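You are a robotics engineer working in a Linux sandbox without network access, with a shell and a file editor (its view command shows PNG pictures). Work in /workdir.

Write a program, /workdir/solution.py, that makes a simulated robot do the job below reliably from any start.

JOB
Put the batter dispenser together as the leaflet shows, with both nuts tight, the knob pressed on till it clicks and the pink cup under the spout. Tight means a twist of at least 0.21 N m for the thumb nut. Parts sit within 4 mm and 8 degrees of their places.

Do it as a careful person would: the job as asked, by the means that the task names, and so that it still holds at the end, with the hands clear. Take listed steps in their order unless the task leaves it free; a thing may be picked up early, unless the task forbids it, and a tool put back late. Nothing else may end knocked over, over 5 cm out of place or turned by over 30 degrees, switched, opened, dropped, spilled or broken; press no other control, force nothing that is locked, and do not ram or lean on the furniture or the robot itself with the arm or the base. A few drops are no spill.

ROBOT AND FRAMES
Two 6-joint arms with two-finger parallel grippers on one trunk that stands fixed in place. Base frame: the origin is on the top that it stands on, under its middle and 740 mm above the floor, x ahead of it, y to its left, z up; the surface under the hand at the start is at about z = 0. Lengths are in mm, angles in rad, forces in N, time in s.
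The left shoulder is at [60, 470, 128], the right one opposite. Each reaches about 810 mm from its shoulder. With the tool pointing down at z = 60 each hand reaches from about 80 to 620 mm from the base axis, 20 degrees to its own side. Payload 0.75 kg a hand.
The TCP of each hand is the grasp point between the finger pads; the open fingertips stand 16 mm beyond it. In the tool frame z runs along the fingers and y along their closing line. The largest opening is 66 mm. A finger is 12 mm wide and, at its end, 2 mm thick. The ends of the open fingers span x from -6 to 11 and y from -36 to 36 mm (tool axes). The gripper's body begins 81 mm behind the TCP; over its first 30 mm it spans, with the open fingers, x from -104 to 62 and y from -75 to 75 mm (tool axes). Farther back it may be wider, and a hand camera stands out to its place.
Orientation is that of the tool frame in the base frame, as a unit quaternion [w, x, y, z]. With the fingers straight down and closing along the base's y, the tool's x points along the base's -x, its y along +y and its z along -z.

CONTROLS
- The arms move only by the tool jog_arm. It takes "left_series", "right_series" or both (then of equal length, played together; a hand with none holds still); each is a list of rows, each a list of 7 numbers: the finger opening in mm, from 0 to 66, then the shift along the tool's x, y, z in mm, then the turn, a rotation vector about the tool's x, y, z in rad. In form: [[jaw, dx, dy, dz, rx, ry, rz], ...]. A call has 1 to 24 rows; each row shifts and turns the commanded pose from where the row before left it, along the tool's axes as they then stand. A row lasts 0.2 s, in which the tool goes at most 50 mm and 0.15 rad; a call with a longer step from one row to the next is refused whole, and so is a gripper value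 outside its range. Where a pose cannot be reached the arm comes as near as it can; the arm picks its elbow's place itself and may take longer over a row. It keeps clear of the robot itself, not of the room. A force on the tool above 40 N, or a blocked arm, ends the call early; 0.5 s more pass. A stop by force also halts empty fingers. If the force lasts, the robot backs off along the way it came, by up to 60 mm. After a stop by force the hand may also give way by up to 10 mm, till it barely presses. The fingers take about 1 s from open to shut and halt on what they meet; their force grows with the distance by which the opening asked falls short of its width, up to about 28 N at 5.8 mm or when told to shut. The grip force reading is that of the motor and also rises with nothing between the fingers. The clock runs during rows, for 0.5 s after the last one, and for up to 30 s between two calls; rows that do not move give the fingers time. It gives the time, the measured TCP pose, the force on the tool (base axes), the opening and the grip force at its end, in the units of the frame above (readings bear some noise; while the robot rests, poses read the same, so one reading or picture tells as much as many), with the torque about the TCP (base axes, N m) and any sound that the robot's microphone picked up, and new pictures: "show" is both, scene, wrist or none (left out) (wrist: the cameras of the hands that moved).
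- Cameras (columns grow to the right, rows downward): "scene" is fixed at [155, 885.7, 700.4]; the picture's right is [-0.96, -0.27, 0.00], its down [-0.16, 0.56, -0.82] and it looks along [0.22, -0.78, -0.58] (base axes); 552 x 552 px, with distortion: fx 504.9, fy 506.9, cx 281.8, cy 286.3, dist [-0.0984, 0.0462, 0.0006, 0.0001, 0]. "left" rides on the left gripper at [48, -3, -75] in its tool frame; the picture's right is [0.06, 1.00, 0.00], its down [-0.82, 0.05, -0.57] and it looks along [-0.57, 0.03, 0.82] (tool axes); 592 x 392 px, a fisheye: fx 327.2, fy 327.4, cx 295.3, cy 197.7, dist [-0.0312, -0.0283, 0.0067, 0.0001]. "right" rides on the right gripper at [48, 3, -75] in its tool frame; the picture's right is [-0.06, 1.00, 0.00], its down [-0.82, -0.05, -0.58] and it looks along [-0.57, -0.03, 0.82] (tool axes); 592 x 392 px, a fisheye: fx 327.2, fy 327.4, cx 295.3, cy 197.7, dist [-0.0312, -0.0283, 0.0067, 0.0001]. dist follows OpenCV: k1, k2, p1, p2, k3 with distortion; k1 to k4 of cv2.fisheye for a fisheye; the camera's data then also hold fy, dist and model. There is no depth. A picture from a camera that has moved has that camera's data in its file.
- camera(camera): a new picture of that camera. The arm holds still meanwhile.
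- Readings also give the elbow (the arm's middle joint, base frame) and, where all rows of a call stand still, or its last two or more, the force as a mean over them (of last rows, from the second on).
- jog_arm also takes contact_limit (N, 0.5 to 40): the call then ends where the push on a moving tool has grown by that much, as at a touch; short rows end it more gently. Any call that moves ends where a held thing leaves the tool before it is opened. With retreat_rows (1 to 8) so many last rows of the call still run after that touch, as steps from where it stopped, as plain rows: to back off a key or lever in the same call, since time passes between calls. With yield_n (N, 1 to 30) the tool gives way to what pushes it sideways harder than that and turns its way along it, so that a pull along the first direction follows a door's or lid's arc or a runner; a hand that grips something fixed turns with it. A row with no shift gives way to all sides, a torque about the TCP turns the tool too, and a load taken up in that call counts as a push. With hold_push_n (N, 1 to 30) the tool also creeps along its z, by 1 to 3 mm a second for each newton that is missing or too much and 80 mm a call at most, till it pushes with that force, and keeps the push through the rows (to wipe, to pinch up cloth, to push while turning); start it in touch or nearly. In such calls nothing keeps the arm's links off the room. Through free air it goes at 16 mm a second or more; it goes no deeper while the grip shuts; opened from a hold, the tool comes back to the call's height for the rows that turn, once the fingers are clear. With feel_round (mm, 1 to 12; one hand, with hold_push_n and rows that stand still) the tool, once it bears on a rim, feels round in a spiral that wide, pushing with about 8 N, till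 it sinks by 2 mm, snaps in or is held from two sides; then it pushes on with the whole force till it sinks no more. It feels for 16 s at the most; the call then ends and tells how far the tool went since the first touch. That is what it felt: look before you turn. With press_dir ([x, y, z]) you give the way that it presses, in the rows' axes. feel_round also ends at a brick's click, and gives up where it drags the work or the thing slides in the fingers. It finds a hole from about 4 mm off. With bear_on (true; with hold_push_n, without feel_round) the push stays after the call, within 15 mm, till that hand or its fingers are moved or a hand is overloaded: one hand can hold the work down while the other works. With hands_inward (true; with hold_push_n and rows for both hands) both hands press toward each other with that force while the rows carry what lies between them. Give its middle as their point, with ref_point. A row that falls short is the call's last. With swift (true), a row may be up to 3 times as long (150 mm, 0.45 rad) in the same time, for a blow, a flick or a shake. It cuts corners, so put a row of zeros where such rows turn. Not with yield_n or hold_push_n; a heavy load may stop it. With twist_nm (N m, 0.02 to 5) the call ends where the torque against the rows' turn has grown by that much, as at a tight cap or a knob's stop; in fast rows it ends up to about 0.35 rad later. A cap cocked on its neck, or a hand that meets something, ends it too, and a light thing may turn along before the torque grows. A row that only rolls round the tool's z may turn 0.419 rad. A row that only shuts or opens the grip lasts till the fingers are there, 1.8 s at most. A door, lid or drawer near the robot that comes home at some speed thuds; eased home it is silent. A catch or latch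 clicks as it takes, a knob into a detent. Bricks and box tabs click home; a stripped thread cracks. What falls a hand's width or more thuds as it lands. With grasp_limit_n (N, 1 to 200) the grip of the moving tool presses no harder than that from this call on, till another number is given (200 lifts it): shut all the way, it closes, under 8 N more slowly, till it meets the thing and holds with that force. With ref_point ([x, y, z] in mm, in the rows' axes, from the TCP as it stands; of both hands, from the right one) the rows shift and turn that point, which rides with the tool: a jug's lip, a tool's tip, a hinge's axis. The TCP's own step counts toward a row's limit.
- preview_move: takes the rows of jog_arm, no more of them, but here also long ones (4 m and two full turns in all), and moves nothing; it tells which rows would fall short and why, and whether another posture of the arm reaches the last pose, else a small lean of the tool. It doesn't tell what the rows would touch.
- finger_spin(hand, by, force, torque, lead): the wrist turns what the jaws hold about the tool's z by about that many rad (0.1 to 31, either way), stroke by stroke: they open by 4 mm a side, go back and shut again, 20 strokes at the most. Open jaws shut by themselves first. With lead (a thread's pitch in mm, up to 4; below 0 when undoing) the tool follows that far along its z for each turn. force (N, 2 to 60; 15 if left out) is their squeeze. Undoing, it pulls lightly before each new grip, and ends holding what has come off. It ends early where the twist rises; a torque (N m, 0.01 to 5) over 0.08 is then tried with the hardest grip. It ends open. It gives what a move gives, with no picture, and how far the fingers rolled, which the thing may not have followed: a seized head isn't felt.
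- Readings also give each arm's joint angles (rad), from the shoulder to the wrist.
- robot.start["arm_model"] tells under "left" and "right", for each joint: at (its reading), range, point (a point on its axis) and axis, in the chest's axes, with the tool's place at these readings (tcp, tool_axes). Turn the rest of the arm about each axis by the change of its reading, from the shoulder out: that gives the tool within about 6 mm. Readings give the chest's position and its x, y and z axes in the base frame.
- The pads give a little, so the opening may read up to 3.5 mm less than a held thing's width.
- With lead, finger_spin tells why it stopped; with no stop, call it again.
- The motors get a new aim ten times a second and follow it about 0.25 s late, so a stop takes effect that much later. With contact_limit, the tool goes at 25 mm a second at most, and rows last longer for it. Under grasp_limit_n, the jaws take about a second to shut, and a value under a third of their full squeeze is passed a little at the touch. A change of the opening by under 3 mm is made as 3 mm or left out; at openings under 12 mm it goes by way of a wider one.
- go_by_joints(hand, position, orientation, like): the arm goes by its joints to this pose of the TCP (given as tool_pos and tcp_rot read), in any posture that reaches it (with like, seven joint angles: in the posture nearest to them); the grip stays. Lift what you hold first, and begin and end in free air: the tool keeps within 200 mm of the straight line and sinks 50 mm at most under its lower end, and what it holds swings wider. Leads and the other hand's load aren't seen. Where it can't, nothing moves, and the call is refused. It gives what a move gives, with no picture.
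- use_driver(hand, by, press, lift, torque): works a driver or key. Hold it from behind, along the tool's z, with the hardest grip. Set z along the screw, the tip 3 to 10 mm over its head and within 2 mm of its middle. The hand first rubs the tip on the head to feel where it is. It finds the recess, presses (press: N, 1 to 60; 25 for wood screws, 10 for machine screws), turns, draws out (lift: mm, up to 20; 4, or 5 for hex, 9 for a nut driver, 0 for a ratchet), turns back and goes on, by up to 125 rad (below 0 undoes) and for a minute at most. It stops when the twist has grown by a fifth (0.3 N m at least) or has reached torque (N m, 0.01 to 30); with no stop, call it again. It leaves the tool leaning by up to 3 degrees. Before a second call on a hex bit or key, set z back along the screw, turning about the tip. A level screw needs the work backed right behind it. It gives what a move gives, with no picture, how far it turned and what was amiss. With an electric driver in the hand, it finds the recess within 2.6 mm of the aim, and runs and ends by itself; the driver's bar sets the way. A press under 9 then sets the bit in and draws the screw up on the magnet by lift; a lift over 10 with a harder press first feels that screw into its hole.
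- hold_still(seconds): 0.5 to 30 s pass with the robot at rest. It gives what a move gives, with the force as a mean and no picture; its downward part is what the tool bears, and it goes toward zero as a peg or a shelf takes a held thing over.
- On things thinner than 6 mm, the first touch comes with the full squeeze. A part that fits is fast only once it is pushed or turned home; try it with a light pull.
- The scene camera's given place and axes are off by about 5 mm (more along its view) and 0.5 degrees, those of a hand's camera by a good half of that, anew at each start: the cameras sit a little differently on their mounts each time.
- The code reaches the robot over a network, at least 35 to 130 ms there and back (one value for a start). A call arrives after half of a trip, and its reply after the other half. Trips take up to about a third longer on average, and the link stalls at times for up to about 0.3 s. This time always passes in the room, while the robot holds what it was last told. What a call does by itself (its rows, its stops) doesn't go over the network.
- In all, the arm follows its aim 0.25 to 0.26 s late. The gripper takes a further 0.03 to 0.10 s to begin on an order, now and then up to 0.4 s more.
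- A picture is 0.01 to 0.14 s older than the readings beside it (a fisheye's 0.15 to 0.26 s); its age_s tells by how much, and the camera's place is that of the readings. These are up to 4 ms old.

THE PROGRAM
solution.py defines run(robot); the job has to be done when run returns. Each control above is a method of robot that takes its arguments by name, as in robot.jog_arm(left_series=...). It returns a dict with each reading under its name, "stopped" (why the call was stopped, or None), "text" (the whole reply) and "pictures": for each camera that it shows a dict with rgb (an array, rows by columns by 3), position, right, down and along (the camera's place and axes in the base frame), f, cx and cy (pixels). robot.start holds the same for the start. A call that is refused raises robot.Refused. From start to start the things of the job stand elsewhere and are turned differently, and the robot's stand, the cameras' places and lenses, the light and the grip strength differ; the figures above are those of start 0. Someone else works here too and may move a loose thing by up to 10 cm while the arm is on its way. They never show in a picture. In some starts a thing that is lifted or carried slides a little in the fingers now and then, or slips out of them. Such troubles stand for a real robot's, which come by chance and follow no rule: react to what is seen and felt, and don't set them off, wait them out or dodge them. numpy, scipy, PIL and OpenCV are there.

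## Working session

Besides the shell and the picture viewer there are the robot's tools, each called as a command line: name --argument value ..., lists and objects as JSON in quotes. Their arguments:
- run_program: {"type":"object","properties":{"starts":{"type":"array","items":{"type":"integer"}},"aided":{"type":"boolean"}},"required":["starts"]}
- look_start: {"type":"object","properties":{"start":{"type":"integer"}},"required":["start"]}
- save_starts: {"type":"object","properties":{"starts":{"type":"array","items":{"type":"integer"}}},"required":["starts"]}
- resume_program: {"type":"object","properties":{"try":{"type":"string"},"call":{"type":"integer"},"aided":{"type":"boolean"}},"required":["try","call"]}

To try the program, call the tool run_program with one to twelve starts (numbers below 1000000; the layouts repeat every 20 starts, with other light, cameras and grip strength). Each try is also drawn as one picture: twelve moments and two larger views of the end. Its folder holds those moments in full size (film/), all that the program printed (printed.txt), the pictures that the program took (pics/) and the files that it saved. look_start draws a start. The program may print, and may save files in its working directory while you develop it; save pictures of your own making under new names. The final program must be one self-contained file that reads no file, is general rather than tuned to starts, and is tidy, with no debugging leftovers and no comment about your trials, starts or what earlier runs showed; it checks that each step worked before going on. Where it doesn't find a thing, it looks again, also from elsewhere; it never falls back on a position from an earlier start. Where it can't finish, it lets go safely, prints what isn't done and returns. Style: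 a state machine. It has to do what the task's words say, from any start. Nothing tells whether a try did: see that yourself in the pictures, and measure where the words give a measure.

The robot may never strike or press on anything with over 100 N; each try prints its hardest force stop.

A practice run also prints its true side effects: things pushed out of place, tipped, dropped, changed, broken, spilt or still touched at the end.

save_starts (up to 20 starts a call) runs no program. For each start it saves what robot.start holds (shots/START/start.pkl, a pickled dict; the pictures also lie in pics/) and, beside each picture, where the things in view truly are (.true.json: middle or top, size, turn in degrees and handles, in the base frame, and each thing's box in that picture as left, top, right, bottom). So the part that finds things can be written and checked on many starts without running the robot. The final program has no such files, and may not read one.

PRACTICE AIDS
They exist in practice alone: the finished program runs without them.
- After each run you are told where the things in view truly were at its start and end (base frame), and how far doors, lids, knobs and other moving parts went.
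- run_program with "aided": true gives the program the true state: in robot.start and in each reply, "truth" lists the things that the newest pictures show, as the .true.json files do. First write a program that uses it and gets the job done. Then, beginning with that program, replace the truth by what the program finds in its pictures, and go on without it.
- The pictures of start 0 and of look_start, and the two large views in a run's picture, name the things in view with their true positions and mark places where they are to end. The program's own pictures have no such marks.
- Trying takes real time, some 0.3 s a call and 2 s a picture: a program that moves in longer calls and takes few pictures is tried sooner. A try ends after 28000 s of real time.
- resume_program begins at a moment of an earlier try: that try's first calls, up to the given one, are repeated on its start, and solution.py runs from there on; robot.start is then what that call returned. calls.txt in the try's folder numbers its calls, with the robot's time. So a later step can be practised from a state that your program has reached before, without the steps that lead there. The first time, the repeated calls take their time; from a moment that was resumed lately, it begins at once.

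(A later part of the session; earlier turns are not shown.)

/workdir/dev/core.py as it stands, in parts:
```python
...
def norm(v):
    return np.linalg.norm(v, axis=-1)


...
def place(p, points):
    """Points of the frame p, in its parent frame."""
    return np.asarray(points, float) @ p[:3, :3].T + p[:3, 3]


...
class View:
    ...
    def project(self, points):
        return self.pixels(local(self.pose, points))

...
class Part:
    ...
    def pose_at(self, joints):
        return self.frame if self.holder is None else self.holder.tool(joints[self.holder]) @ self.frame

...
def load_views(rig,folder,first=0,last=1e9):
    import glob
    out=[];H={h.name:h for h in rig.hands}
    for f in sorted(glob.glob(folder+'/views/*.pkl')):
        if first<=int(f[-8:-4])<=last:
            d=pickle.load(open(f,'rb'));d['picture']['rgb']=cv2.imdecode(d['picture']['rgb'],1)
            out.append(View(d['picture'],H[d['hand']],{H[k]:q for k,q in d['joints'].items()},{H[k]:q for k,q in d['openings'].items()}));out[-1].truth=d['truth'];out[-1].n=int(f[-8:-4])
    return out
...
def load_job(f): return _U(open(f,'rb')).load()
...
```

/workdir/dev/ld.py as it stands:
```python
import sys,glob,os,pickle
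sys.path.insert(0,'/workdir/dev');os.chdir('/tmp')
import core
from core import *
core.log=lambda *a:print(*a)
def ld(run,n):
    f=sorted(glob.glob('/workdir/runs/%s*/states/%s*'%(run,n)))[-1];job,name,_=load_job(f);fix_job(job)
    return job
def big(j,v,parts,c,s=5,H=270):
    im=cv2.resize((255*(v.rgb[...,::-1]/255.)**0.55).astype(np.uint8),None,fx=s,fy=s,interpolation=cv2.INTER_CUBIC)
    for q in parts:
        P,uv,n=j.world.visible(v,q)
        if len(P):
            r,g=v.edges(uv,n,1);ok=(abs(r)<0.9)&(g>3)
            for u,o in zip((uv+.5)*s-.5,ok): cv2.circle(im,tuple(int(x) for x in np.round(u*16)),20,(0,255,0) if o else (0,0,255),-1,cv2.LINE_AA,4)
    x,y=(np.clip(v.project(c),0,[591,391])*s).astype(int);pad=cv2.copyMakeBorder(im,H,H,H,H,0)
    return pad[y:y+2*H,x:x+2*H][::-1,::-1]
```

```bash
cd /workdir; cat > /tmp/s.py <<'E'
exec(open('/workdir/dev/ld.py').read())
import glob
ims=[]
for run in ('036_start122','036_start139','036_start121','036_start132'):
    f=sorted(glob.glob('runs/%s/states/*_insert.pkl'%run))
    for g in f:
        j,name,n=load_job(g)
        if j.part.name=='spring': break
    for v in load_views(j.rig,'runs/'+run,n-14,n)[-2:]:
        c=place(j.part.pose_at(v.joints),j.part.middle);x,y=v.project(c);r=int(22*327/norm(v.eye-c))
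        im=cv2.getRectSubPix(v.rgb[...,::-1].astype(np.uint8),(2*r,2*r),(float(x),float(y)))
        ims.append(cv2.resize((255*(im/255.)**.7).astype(np.uint8),(450,450),interpolation=cv2.INTER_CUBIC)[::-1,::-1])
cv2.imwrite('view/a.jpg',np.vstack([np.hstack(ims[:4]),np.hstack(ims[4:8])]))
E
python3 /tmp/s.py
```

```text
Traceback (most recent call last):
  File "/tmp/s.py", line 9, in <module>
    for v in load_views(j.rig,'runs/'+run,n-14,n)[-2:]:
                        ^
NameError: name 'j' is not defined
```

View /workdir/view/a.jpg

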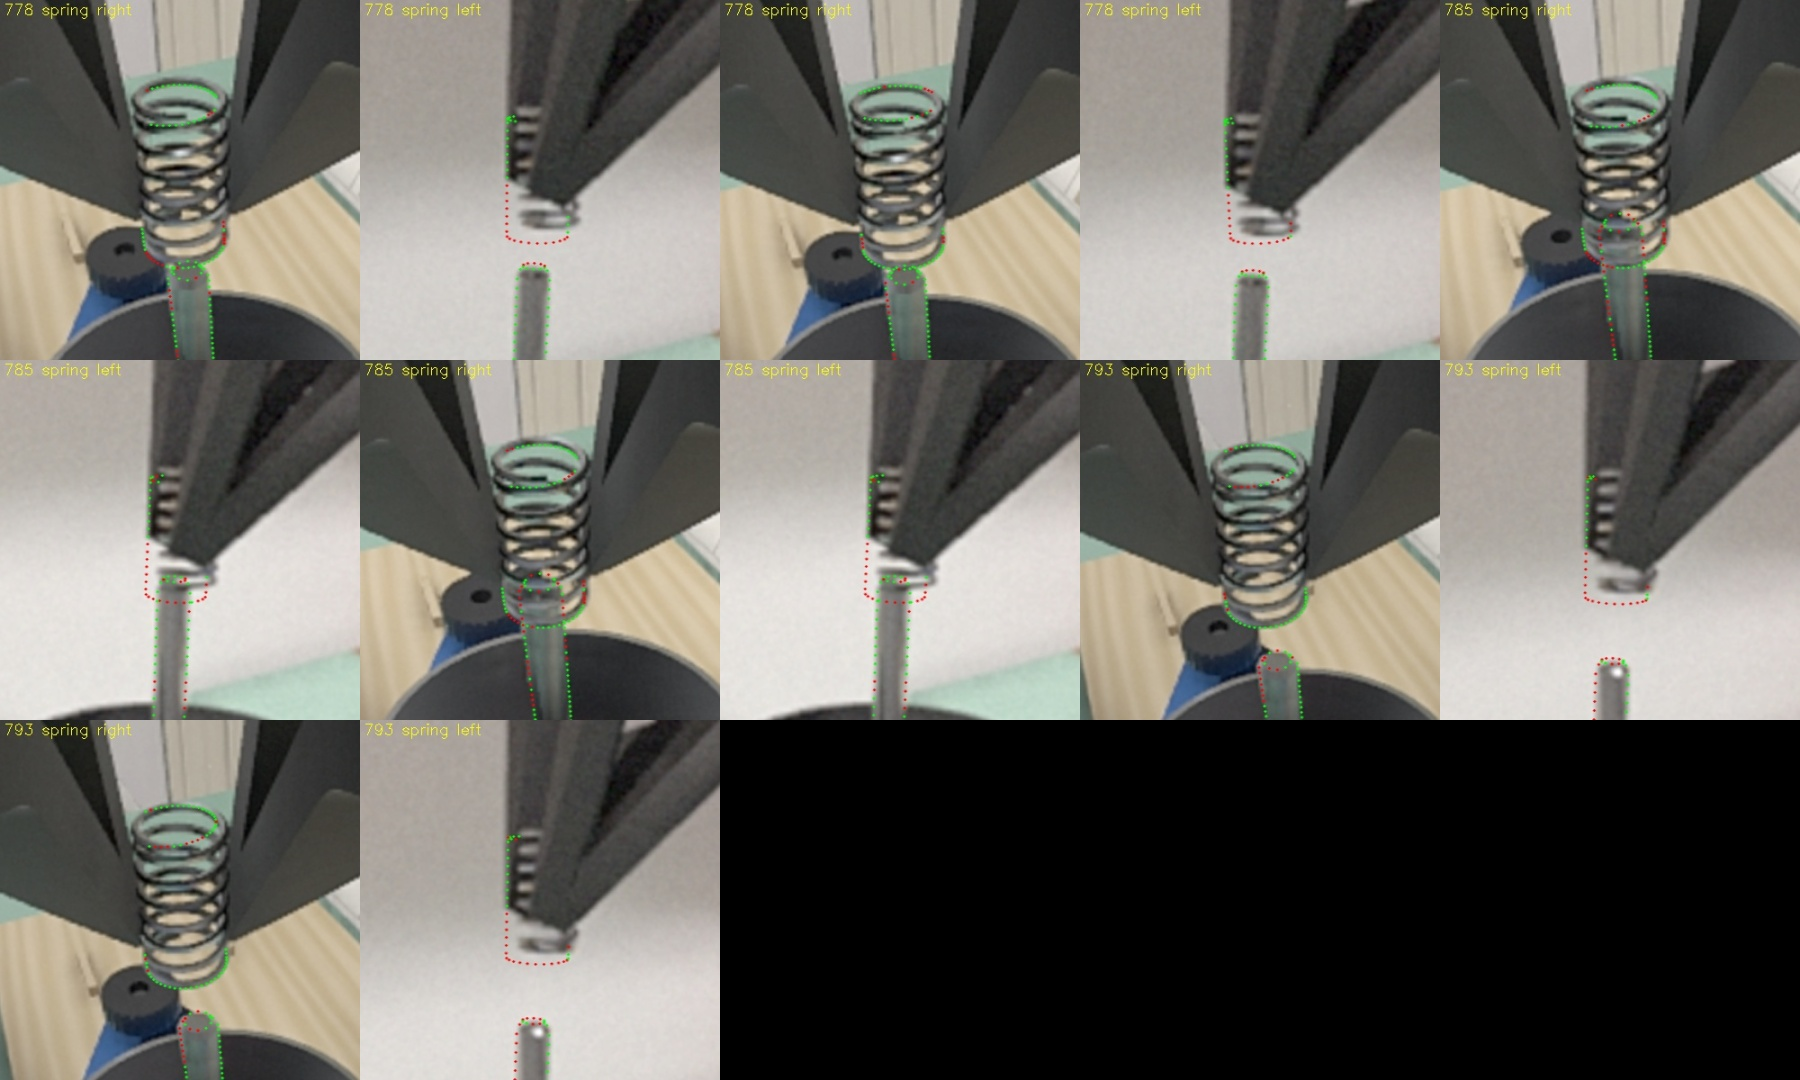

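```bash
cd /workdir; cat dev/ld.py; sed -i "s#'runs/#'/workdir/runs/#g; s#'view/a.jpg'#'/workdir/view/a.jpg'#" /tmp/s.py; python3 /tmp/s.py; sed -n 1,74p src/50_view.py
```

```text
import sys,glob,os,pickle
sys.path.insert(0,'/workdir/dev');os.chdir('/tmp')
import core
from core import *
core.log=lambda *a:print(*a)
def ld(run,n):
    f=sorted(glob.glob('/workdir/runs/%s*/states/%s*'%(run,n)))[-1];job,name,_=load_job(f);fix_job(job)
    return job
def big(j,v,parts,c,s=5,H=270):
    im=cv2.resize((255*(v.rgb[...,::-1]/255.)**0.55).astype(np.uint8),None,fx=s,fy=s,interpolation=cv2.INTER_CUBIC)
    for q in parts:
        P,uv,n=j.world.visible(v,q)
        if len(P):
            r,g=v.edges(uv,n,1);ok=(abs(r)<0.9)&(g>3)
            for u,o in zip((uv+.5)*s-.5,ok): cv2.circle(im,tuple(int(x) for x in np.round(u*16)),20,(0,255,0) if o else (0,0,255),-1,cv2.LINE_AA,4)
    x,y=(np.clip(v.project(c),0,[591,391])*s).astype(int);pad=cv2.copyMakeBorder(im,H,H,H,H,0)
    return pad[y:y+2*H,x:x+2*H][::-1,::-1]
# ------------------------------------------------------------------------- pictures

COARSE = 5


def sample(image, pixels):
    flat = np.asarray(pixels, np.float32).reshape(-1, 2)
    padded = np.vstack([flat, np.zeros((256 - len(flat) % 256, 2), np.float32)]).reshape(-1, 256, 2)
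    out = cv2.remap(image, padded, None, cv2.INTER_LINEAR, borderMode=cv2.BORDER_REPLICATE)
    return out.reshape(padded.size // 2, -1)[:len(flat)].reshape(pixels.shape[:-1] + image.shape[2:])


def structure(image, blur):
    """The direction of the edges at each pixel, at twice its angle, and their energy."""
    gx, gy = [np.atleast_3d(cv2.Sobel(image, cv2.CV_32F, i, 1 - i, scale=1 / 8)) for i in (1, 0)]
    return cv2.GaussianBlur(np.dstack([(gx * gx - gy * gy).sum(2), 2 * (gx * gy).sum(2), (gx * gx + gy * gy).sum(2)]), (0, 0), blur)


def camera_pose(picture):
    u, _, v = np.linalg.svd(np.c_[picture["right"], picture["down"], picture["along"]])
    return pose(picture["position"], u @ v)


class Mount:
    """The place of a fixed camera, or a small shake of a single picture."""

    def __init__(self, at):
        self.pose = at

    def absorb(self, step):
        self.pose = nudged(self.pose, step)


class View:
    """One picture, with the postures and openings of the arms when it was taken."""

    def __init__(self, picture, owner, joints, openings):
        self.owner, self.joints, self.openings = owner, joints, openings
        self.rgb, self.shake = np.asarray(picture["rgb"]), Mount(np.eye(4))
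        self.focal, self.centre = np.array([picture["f"], picture["fy"]]), np.array([picture["cx"], picture["cy"]])
        self.distortion, self.fisheye = np.array(picture["dist"], float), picture["model"] == "fisheye"
        self.image = cv2.GaussianBlur(16 * np.sqrt(self.rgb.astype(np.float32) + 8), (0, 0), 0.7)
        self.free = np.zeros(self.rgb.shape[:2], np.float32)
        self.free[3:-3, 3:-3] = 1
        self.locate()
        if self.fisheye:
            self.mask_fingers()

    def locate(self):
        if self.fisheye:
            self.pose = self.owner.tool(self.joints[self.owner]) @ self.owner.mount @ self.shake.pose
        else:
            self.pose = self.owner.pose @ self.shake.pose
        self.eye = self.pose[:3, 3]

    def mask_fingers(self):
        rows, columns = np.indices(self.free.shape)
        hidden = (np.hypot(columns - self.centre[0], rows - self.centre[1]) > 0.95 * self.focal[0]).astype(np.uint8)
        for hull in finger_hulls(round(self.openings[self.owner])):
            points = local(self.owner.mount, hull.skin(4))
            points = points[points[:, 2] > 0.3 * norm(points)]
            if len(points) > 2:
                cv2.fillConvexPoly(hidden, cv2.convexHull(self.pixels(points).round().astype(np.int32)), 1)
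        self.free *= 1 - cv2.dilate(hidden, np.ones((7, 7), np.uint8))

    def pixels(self, points):
        k = self.distortion
        if self.fisheye:
            radius = norm(points[..., :2]) + 1e-9
            angle = np.minimum(np.arctan2(radius, points[..., 2]), 1.5)
            s = angle * angle
            gain = angle * (1 + s * (k[0] + s * (k[1] + s * (k[2] + s * k[3])))) / radius
            return points[..., :2] * gain[..., None] * self.focal + self.centre
        flat = points[..., :2] / np.maximum(points[..., 2:], 1e-3)
```

View /workdir/view/a.jpg

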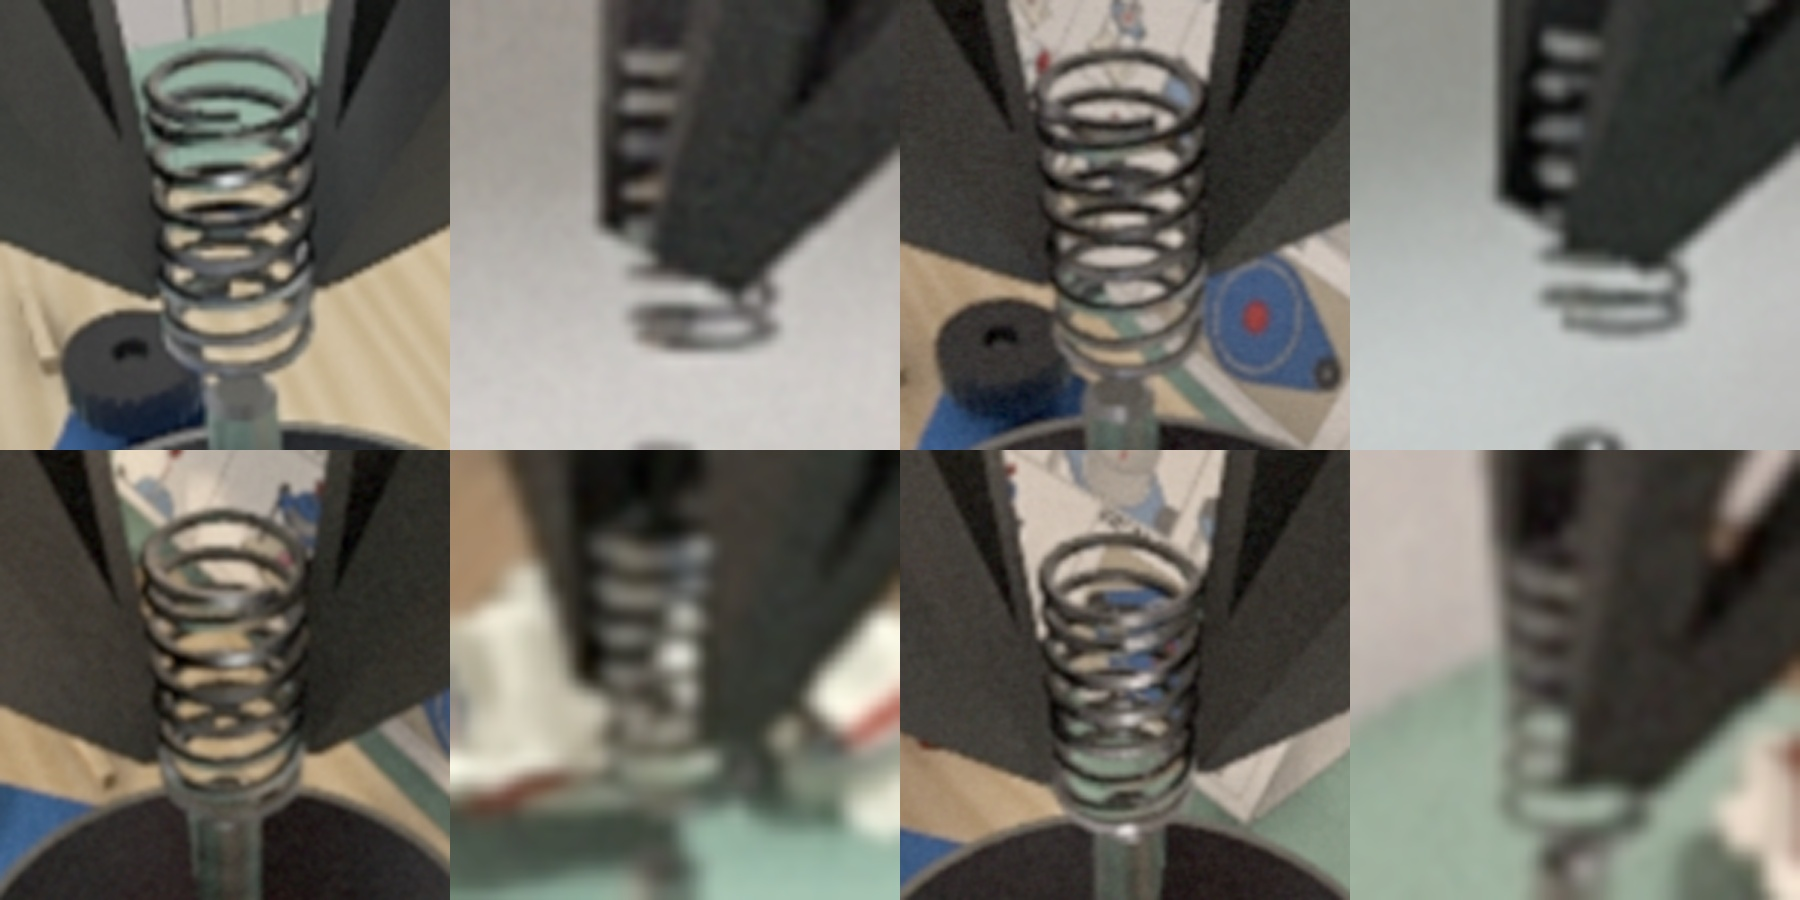

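```bash
cd /workdir; wc -l src/*.py dev/debug.py dev/build.sh dev/stub.py; cat dev/build.sh; cat dev/stub.py; cat dev/debug.py
```

```text
   115 src/10_geometry.py
   183 src/20_shapes.py
   129 src/30_parts.py
    89 src/40_arm.py
   167 src/50_view.py
   205 src/60_world.py
   213 src/70_hand.py
   122 src/75_space.py
   169 src/78_finder.py
   184 src/80_plans.py
   109 src/82_stand.py
   258 src/86_skills.py
   476 src/90_job.py
   105 dev/debug.py
     2 dev/build.sh
     4 dev/stub.py
  2530 total
#!/bin/bash
cd /workdir; cat src/*.py dev/debug.py > dev/core.py
import sys;sys.path.insert(0,'/workdir/dev')
from core import *
def run(robot):
    dev_run(robot,lambda j,s:j.counts['troubles',len(j.mounted)]>3)
import os,pickle,time
np.set_printoptions(precision=1,suppress=True,linewidth=200)
_T0=time.time();_N=[0]
def log(*a):
    with open('log.txt','a') as f: print('%4d %4.0f'%(_N[0],time.time()-_T0),*a,file=f)
def describe(p): return '%s %s deg'%(p[:3,3],turn_of(p[:3,:3])/DEG)
_K=[0]
def debug_views(w,views,parts):
    ims=[]
    for v in views:
        p=parts[0];at=p.pose_at(v.joints);c=place(at,p.middle);s=float(np.clip(norm(v.eye-c)/327*400/(2.3*p.reach+25),0.8,3))
        im=cv2.resize((255*(v.rgb[...,::-1]/255.)**0.65).astype(np.uint8),None,fx=s,fy=s,interpolation=cv2.INTER_CUBIC)
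        for q in parts:
            P,uv,n=w.world.visible(v,q)
            if len(P):
                r,g=v.edges(uv,n,1);ok=(abs(r)<0.9)&(g>3)
                for u,o in zip((uv+.5)*s-.5,ok): cv2.circle(im,tuple(int(x) for x in np.round(u*16)),14,(0,255,0) if o else (0,0,255),-1,cv2.LINE_AA,4)
        x,y=np.clip(v.project(c),0,[592,392])*s;pad=cv2.copyMakeBorder(im,200,200,200,200,0);o=pad[int(y):int(y)+400,int(x):int(x)+400]
        o=np.ascontiguousarray(o[::-1,::-1] if v.fisheye else o);cv2.putText(o,'%d %s %s'%(_N[0],p.name,getattr(v.owner,'name','scene')),(4,16),0,0.55,(0,255,255),1);ims.append(o)
    os.makedirs('dbg',exist_ok=True)
    for o in ims[:4]: cv2.imwrite('dbg/%03d_%04d.jpg'%(_K[0],_N[0]),o);_K[0]+=1
class Spy:
    """counts calls, keeps the newest truth, logs odd texts"""
    def __init__(s,robot): s.robot=robot;s.start=robot.start;s.Refused=robot.Refused;s.truth=robot.start.get('truth')
    def __getattr__(s,name):
        if name.startswith('__'): raise AttributeError(name)
        f=getattr(s.robot,name)
        def call(**kw):
            _N[0]+=1;r=s.last=f(**kw)
            if r.get('truth'): s.truth=r['truth']
            extra=[l for l in r['text'].split('\n') if not l.startswith(('time_s','left_','right_','chest','truth')) and l.strip() and 'joints allow' not in l]
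            if name!='camera' and (extra or r.get('stopped')): log('  <%s>'%name,r.get('stopped'),' | '.join(extra)[:500])
            return r
        return call
def truth_line(w,*names):
    T=getattr(w.rig.robot,'truth',None) or []
    for t in T:
        if any(n in t['name'].split()[-1] for n in names): log('   TRUTH',t['name'],t.get('centre'),t.get('yaw'),t.get('tilt'),t.get('foot_top_z'))

_pic=Rig.picture
def _picture(s,hand):
    s.robot.last=None;v=_pic(s,hand)
    os.makedirs('views',exist_ok=True);r=s.robot.last;p=dict(r['pictures'][hand.name]);p['rgb']=cv2.imencode('.png',np.asarray(p['rgb']))[1]
    pickle.dump(dict(picture=p,hand=hand.name,joints={h.name:q for h,q in v.joints.items()},openings={h.name:q for h,q in v.openings.items()},truth=r.get('truth')),open('views/%04d.pkl'%_N[0],'wb'))
    return v
Rig.picture=_picture
def load_views(rig,folder,first=0,last=1e9):
    import glob
    out=[];H={h.name:h for h in rig.hands}
    for f in sorted(glob.glob(folder+'/views/*.pkl')):
        if first<=int(f[-8:-4])<=last:
            d=pickle.load(open(f,'rb'));d['picture']['rgb']=cv2.imdecode(d['picture']['rgb'],1)
            out.append(View(d['picture'],H[d['hand']],{H[k]:q for k,q in d['joints'].items()},{H[k]:q for k,q in d['openings'].items()}));out[-1].truth=d['truth'];out[-1].n=int(f[-8:-4])
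    return out
def dev_run(robot,stop_at=None,patch=None):
    """runs the state machine, saving the job before each state; /workdir/dev/resume.txt names a saved one"""
    spy=Spy(robot);f='/workdir/dev/resume.txt'
    if robot.start['time_s']>1:
        job,name,_N[0]=load_job(open(f).read().strip());job.rig.robot=spy;state=getattr(job,name)
        for p in job.stock+[job.board]:
            q=Part(p.name);p.grip,p.solids,p.skin=q.grip,q.solids,q.skin
        fix_job(job)
    else: job=Job(spy);state=job.survey
    os.makedirs('states',exist_ok=True)
    while state:
        job.rig.robot=None;pickle.dump((job,state.__name__,_N[0]),open('states/%04d_%s.pkl'%(_N[0],state.__name__),'wb'));job.rig.robot=spy
        log('STATE',state.__name__,job.step and job.step.label)
        if stop_at and stop_at(job,state.__name__): break
        state=job.advance(state) if hasattr(job,'advance') else state()
    return job
_move=Rig.move
TRACE=[False]
def _mv(s,paths,stride=35.0,free=True):
    b={h:(h.joints,h.command,h.slack()) for h in paths}
    _move(s,paths,stride,free)
    for h,p in paths.items():
        if TRACE[0] and travel(p[-1],b[h][0])<25:
            log('       want',(p[-1]-b[h][0])*1e3,'cmd',(h.command-b[h][1])*1e3,'got',(h.joints-b[h][0])*1e3,'slack',b[h][2]*1e3,'play',h.friction(h.joints)[1][:3]*1e3)
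Rig.move=_mv
def dev_load(robot): return dev_run(robot,lambda j,s:True)

class _U(pickle.Unpickler):
    def find_class(s,m,n):
        if n=='Step': return _OldStep
        return super().find_class(m,n)
class _OldStep(tuple):
    def __new__(c,*a): return tuple.__new__(c,a)
def load_job(f): return _U(open(f,'rb')).load()
def fix_job(job):
    new=lambda s:[t for t in STEPS if t.name==s[1] and np.sign(t.seat[0])==np.sign(s[5][0])][0]
    job.mounted={new(s):p for s,p in job.mounted.items()}
    if job.step: job.step=new(job.step)
    job.rig.clicks=getattr(job.rig,'clicks',0)
    for k,v in dict(origin=None,counts=collections.Counter(),stand_ready=True,clicks_before=0,idle_twists={h:[0.05] for h in job.rig.hands}).items():
        if not hasattr(job,k): setattr(job,k,v)
_play=Rig.play
def _pl(s,tracks,stride=35.0,rest=1,**o):
    b={h:(h.joints,h.command,h.drift.copy()) for h in tracks}
    try: _play(s,tracks,stride,rest,**o)
    finally:
        r=s.robot.last
        with open('trace.pkl','ab') as f:
            for h in tracks: pickle.dump(dict(n=_N[0],hand=h.name,q0=b[h][0],c0=b[h][1],drift=b[h][2],q=h.joints,c=h.command,stride=stride,rest=rest,f=r[h.name+'_wrist_force'],t=r[h.name+'_ft_torque'],
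                load=next((p.name for p in s.world.parts if p.holder is h),None),text=r['text'] if _N[0]%40==0 else None,keys=list(r) if _N[0]%40==0 else None),f)
Rig.play=_pl
```

```bash
cd /workdir; cat src/86_skills.py
```

```text
# ----------------------------------------------------------------------------- skills

LOOKOUTS = ((210, 390, -90), (170, 150, -30), (330, 110, -70), (290, 260, 10), (410, 280, -50), (470, 400, -95))


class Worker:
    """Looks at parts, takes them and sets them down."""

    def __init__(self, robot):
        self.world, self.board = World(), Part("board")
        self.rig, self.finder = Rig(robot, self.world), Finder(self.world, self.board)
        self.planner = Planner(self.rig, self.board)

    def load(self, hand):
        return next((part for part in self.world.parts if part.holder is hand), None)

    def go(self, hand, goal, jaw=None):
        """Travels to a posture, sending the other hand home if it is in the way."""
        jaw, other = hand.jaw if jaw is None else jaw, self.rig.other(hand)
        route = self.planner.space(hand, max(jaw, hand.opening)).route(hand.joints, goal)
        if route is None and travel(other.joints, other.home) > 40 and goal is not hand.home:
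            self.park(other)
            route = self.planner.space(hand, max(jaw, hand.opening)).route(hand.joints, goal)
        if route is None:
            raise Trouble("no free route for the %s hand" % hand.name)
        hand.jaw = jaw
        self.rig.move({hand: route})

    def reach(self, hand, tool, jaw=None):
        goal = min(hand.postures(tool), key=discomfort, default=None)
        if goal is None:
            raise Trouble("a pose is out of reach")
        self.go(hand, goal, jaw)

    def park(self, *hands):
        for hand in hands:
            if travel(hand.joints, hand.home) > 40:
                self.go(hand, hand.home)

    def look_round(self, variant):
        """Pictures of the whole table, from places that change with the variant."""
        views, swerve = [], turn(Z * 2.4 * variant) @ X * min(variant, 1)
        self.park(*self.rig.hands)
        for hand in self.rig.hands:
            for x, y, yaw in LOOKOUTS:
                tool = pose((x + 30 * swerve[0], (y + 30 * swerve[1]) * hand.side, 290), facing((yaw + 15 * swerve[0]) * hand.side * DEG))
                space = self.planner.space(hand, WIDEST)
                paths = (space.along([shifted(tool, rise * Z)], 25) for rise in (0, 45, 80))
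                for path in itertools.islice(filter(None, paths), 1):
                    self.go(hand, path[0], WIDEST)
                    views.append(self.rig.picture(hand))
            self.park(hand)
        return views

    def watch(self, hands, focus, parts, avoid=(), **options):
        """Takes one of the free hands to where it sees the parts well; returns that hand, or None."""
        choices = {hand: self.planner.viewpoint(hand, focus, parts, avoid, **options) for hand in hands}
        hand = max(hands, key=lambda each: choices[each][0])
        if choices[hand][0] > 0:
            self.go(hand, choices[hand][1], WIDEST)
            return hand
        return None

    def close_looks(self, part):
        """Pictures of a part from two sides."""
        views, near = [], max(140, 2.2 * part.reach)
        for _ in range(2):
            hand = self.watch(self.rig.hands, part.centre(), [part], [view.eye for view in views], radius=part.reach,
                              distances=(near, near + 45, near + 110), slopes=(20, 32, 45, 60))
            if hand:
                views.append(self.rig.picture(hand))
        return views

    def inspect(self, part):
        """Makes sure from near how a part lies; tells whether it is there."""
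        views = self.close_looks(part)
        found = bool(views) and self.finder.refind(views, part)
        if found:
            self.level(part)
            self.world.fit(views, [part])
            debug_views(self, views, [part])
        return found

    def seek(self, views, part):
        """Looks from near at the places that have the colour of a part which the views did not make out."""
        for _, spot in self.finder.spots(views, part, 2):
            if part.frame is None:
                self.world.put(part, resting(part, spot + Z * self.finder.floor(spot)), spread(5, 5, 0.1))
                if not self.inspect(part):
                    self.world.lose(part)

    def level(self, part):
        """A part that stands nearly upright on one floor stands quite upright on it."""
        foot = place(part.frame, part.skin[part.skin[:, 2] < part.skin[:, 2].min() + 1])
        if part.name == "stand":
            if lean(part.frame) < 2 * DEG:
                self.world.put(part, levelled(part.frame), spread(2, 0.2, 0.0007, 0.01))
        elif part.name in SMALL and lean(part.frame) < 12 * DEG and abs(self.finder.floor(foot) - part.frame[2, 3]).max() < 4:
            self.world.put(part, resting(part, np.r_[part.centre()[:2], self.finder.floor(foot).max()]), spread(1, 0.5, 0.002))
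        elif part.name == "spring" and lean(part.frame) > 70 * DEG and part.frame[0, 2] > 0:
            self.world.put(part, righted(turned(part.frame, turn(Z * np.pi), part.centre())), spread(1, 1, 0.01))
        elif part.name != "yoke":
            self.world.put(part, righted(part.frame), spread(1, 1, 0.01))

    def follow(self, views, parts, near, far=None):
        """Refits parts of which the first may have moved a little, or else by more; returns its support, 0 if it is not seen."""
        fits = []
        for doubt, searches in ((near, (5,)), (far, (24, 4))):
            if doubt is not None and max([support for support, _ in fits], default=0) < CLEARLY_SEEN:
                saved = self.world.snapshot()
                self.world.loosen(parts[0], doubt)
                self.world.fit(views, parts, searches=searches)
                support, count = self.world.support(views, parts[0])
                log("   follow", parts[0].name, searches[0], round(support, 2), count, np.array([100 * self.world.support([v], p)[0] for p in parts for v in views]).round())
                debug_views(self, views, parts)
                if support > SEEN and count > 12:
                    fits.append((support - 0.002 * searches[0], self.world.snapshot()))
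                self.world.restore(saved, views)
        if not fits:
            return 0.0
        support, snapshot = max(fits, key=lambda fit: fit[0])
        self.world.restore(snapshot, views)
        return support

    def look(self, hands):
        return [self.rig.picture(hand) for hand in hands]

    def grips(self, hand, part):
        return max(part.grip.width - 6, 0.8) < hand.opening < part.grip.width + 4

    def close_in(self, part, hand, hold):
        """Brings the open fingers round a part, looking at it on the way."""
        rig = self.rig
        self.reach(hand, backed(part.frame @ hold, APPROACH), gape(part.grip))
        for distance in (22, 5):
            before = part.centre()
            seen = self.follow(self.look([hand]), [part], spread(1, 0.3, 0.003, 0.005), spread(8, 0.5, 0.005, 0.05))
            if not seen or norm(part.centre() - before) > 7:
                raise Trouble("the %s is not where it was" % part.name)
            tool = part.frame @ hold
            rig.settle(hand, backed(tool, max(distance, min(norm(hand.now()[:3, 3] - tool[:3, 3]) - 8, 35))), tolerance=1.5, tries=4)
            rig.glide(hand, backed(tool, distance))
        if rig.settle(hand, tool, part.grip.depth * Z) > 4:
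            raise Trouble("the fingers do not get round the %s" % part.name)

    def grasp(self, part, hand, hold):
        self.park(self.rig.other(hand))
        self.close_in(part, hand, hold)
        self.rig.set_jaws([hand], 0, part.grip.force)
        log("   grip opening %.1f" % hand.opening)
        if not self.grips(hand, part):
            raise Trouble("the fingers missed the %s" % part.name)
        frame = inverse(hand.now()) @ part.frame
        self.world.put(part, shifted(frame, -Y * (frame @ hold)[1, 3]), spread(0.5, 0.5, 0.01, 0.01), hand)

    def follow_load(self, part, eyes, others=()):
        """Refits a held part, and the things near it, from new pictures."""
        views = self.look(eyes)
        if not self.grips(part.holder, part) or not self.follow(views, [part, *others], spread(1, 1, 0.03, 0.01), spread(4, 4, 0.15, 0.05)):
            raise Trouble("the %s has slipped" % part.name)
        log("   in hand", describe(part.frame))
        return views

    def refind_load(self, part):
        """Looks with both hands how a part now sits in the fingers; tells whether they see it."""
        hand, before = part.holder, part.frame
        at, pads = hand.now() @ before, place(hand.now(), part.grip.depth * Z)
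        eye = self.watch([self.rig.other(hand)], place(at, part.middle), [part], [place(hand.now(), hand.mount[:3, 3])], radius=part.reach)
        views = self.look(filter(None, (hand, eye)))
        turns = [hand.now()[:3, 1] * angle for angle in range(-60, 61, 12)] + [hand.now()[:3, 0] * angle for angle in (-22, -11, 11, 22)]
        guesses = [(0, turned(at, turn(vector * DEG), pads)) for vector in turns]
        found = self.finder.choose(views, part, guesses, (24, 8, 4))
        self.world.put(part, inverse(hand.now()) @ part.frame if found else before, spread(1, 1, 0.02, 0.02), hand)
        return bool(found)

    def let_go(self, hand, opening):
        """Opens the fingers and draws them back."""
        part = self.load(hand)
        if part:
            self.world.put(part, hand.now() @ part.frame, spread(1, 1, 0.02, 0.01))
        self.rig.set_jaws([hand], opening)
        self.withdraw(hand)

    def retreat(self, hand, shifts, stride):
        """Makes the first of some short moves that ends with room round the hand, or else the roomiest."""
        space, gaps = self.planner.space(hand), []
        for shift in shifts:
            joints = hand.posture_near(shifted(hand.now(), shift), hand.joints, margin=0.05)
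            gaps.append(min(space.gap(joints), 4) if joints is not None and abs(joints - hand.joints).max() < 1 else -np.inf)
        if max(gaps) > -np.inf:
            self.rig.glide(hand, shifted(hand.now(), shifts[np.argmax(gaps)]), stride)

    def withdraw(self, hand):
        self.retreat(hand, [-share * APPROACH * hand.now()[:3, 2] for share in (1, 0.75, 0.55)], 10)

    def rise(self, hand, height):
        self.retreat(hand, [share * height * Z for share in (1, 0.7, 0.4)], 15)

    def lower(self, part, mouth, seat, guided=0.0, enough=-2.5, hardest=12.0):
        """Lowers a held part from mouth toward seat till it bears, or till its height over the seat is small enough.
        Below the height guided, the part is left to find its own way sideways."""
        hand, last = part.holder, -np.inf
        foot, span = part.frame[:3, 3], max(mouth[2, 3] - seat[2, 3], 1.0)
        for _ in range(40):
            here, push = place(hand.now(), foot), -hand.strain(foot)[2]
            height = here[2] - seat[2, 3]
            log("     lower h %.1f push %.1f off" % (height, push), (here - blend(seat, mouth, np.clip(height / span, 0, 1))[:3, 3])[:2], hand.force)
            if height < enough or push > 1.45 * hardest or (push > min(hardest, 3.5 if height < 2 else 7) and last - height < 0.7):
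                break
            step = min(3.5 if height > span - 3 else np.clip((height - 3) / 2, 3, 14), max(1.2 * hardest - max(push, 0), 1.5))
            at = blend(seat, mouth, np.clip((height - step) / span, 0, 1))
            at[2, 3], last = here[2] - step, height
            if height < guided:
                at[:2, 3] += np.clip(here - at[:3, 3], -1.5, 1.5)[:2]
            self.rig.move({hand: [hand.correction(at @ inverse(part.frame), foot, 0.05, 0.9)]}, 10, free=False)

    def stand_on_board(self, part, rest):
        """Sets a held part down in a resting pose."""
        hand = part.holder
        self.reach(hand, shifted(rest, LIFT * Z) @ inverse(part.frame))
        self.follow([self.rig.picture(hand)], [part, self.board], spread(1, 1, 0.03, 0.01), spread(4, 4, 0.15, 0.05))
        self.rig.glide(hand, shifted(rest, 9 * Z) @ inverse(part.frame))
        self.rig.settle(hand, shifted(rest, 5 * Z) @ inverse(part.frame), part.frame[:3, 3], 1.5, 0.03, 5)
        self.lower(part, shifted(rest, 5 * Z), rest)
        self.let_go(hand, release_gape(part.grip))

    def carry(self, stand, frames, holds):
        """Takes the stand through its poses, a post in each hand. Where a shoulder cannot keep it lifted, that end is dragged."""
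        rig, last = self.rig, stand.frame
        for hand, hold in holds.items():
            self.close_in(stand, hand, hold)
        rig.set_jaws(rig.hands, 0)
        if not all(self.grips(hand, stand) for hand in rig.hands):
            raise Trouble("the fingers missed the posts")
        holds = {hand: inverse(stand.frame) @ hand.now() for hand in rig.hands}
        unloaded = {hand: hand.drift.copy() for hand in rig.hands}
        try:
            rig.move({hand: hand.path_through([shifted(hand.now(), TAKE_UP * Z)]) for hand in rig.hands}, 9)
            for frame, height in [(frame, CARRIED) for frame in (frames[0], *frames)] + [(frames[-1], -5)]:
                tools = {hand: frame @ inverse(last) @ hand.now() for hand in rig.hands}
                for hand, tool in tools.items():
                    tool[2, 3] = min((frame @ holds[hand])[2, 3] + height, hand.now()[2, 3] + hand.spare_lift())
                rig.move({hand: hand.path_through([tool]) for hand, tool in tools.items()}, 7)
                last, misses = frame, np.array([(hand.now() - frame @ hold)[:3, 3] for hand, hold in holds.items()])
                log("   slide", describe(last), insets(self.board, last), misses.ravel(), [hand.force for hand in rig.hands], np.array([(hand.command-hand.joints)[1]*1e3 for hand in rig.hands]))
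                self.world.put(stand, shifted(frame, misses.mean(0) * [1, 1, 0]), spread(4, 1, 0.005, 0.03))
                if norm(misses[:, :2]).max() > 18:
                    raise Trouble("the stand does not come along")
        finally:
            for hand in rig.hands:
                hand.drift = unloaded[hand]
            rig.relax(*rig.hands)
        log("   carried", [((hand.now() - last @ hold)[:3, 3], hand.force, hand.opening) for hand, hold in holds.items()])
        rig.set_jaws(rig.hands, gape(stand.grip))
        for hand in rig.hands:
            self.withdraw(hand)
```

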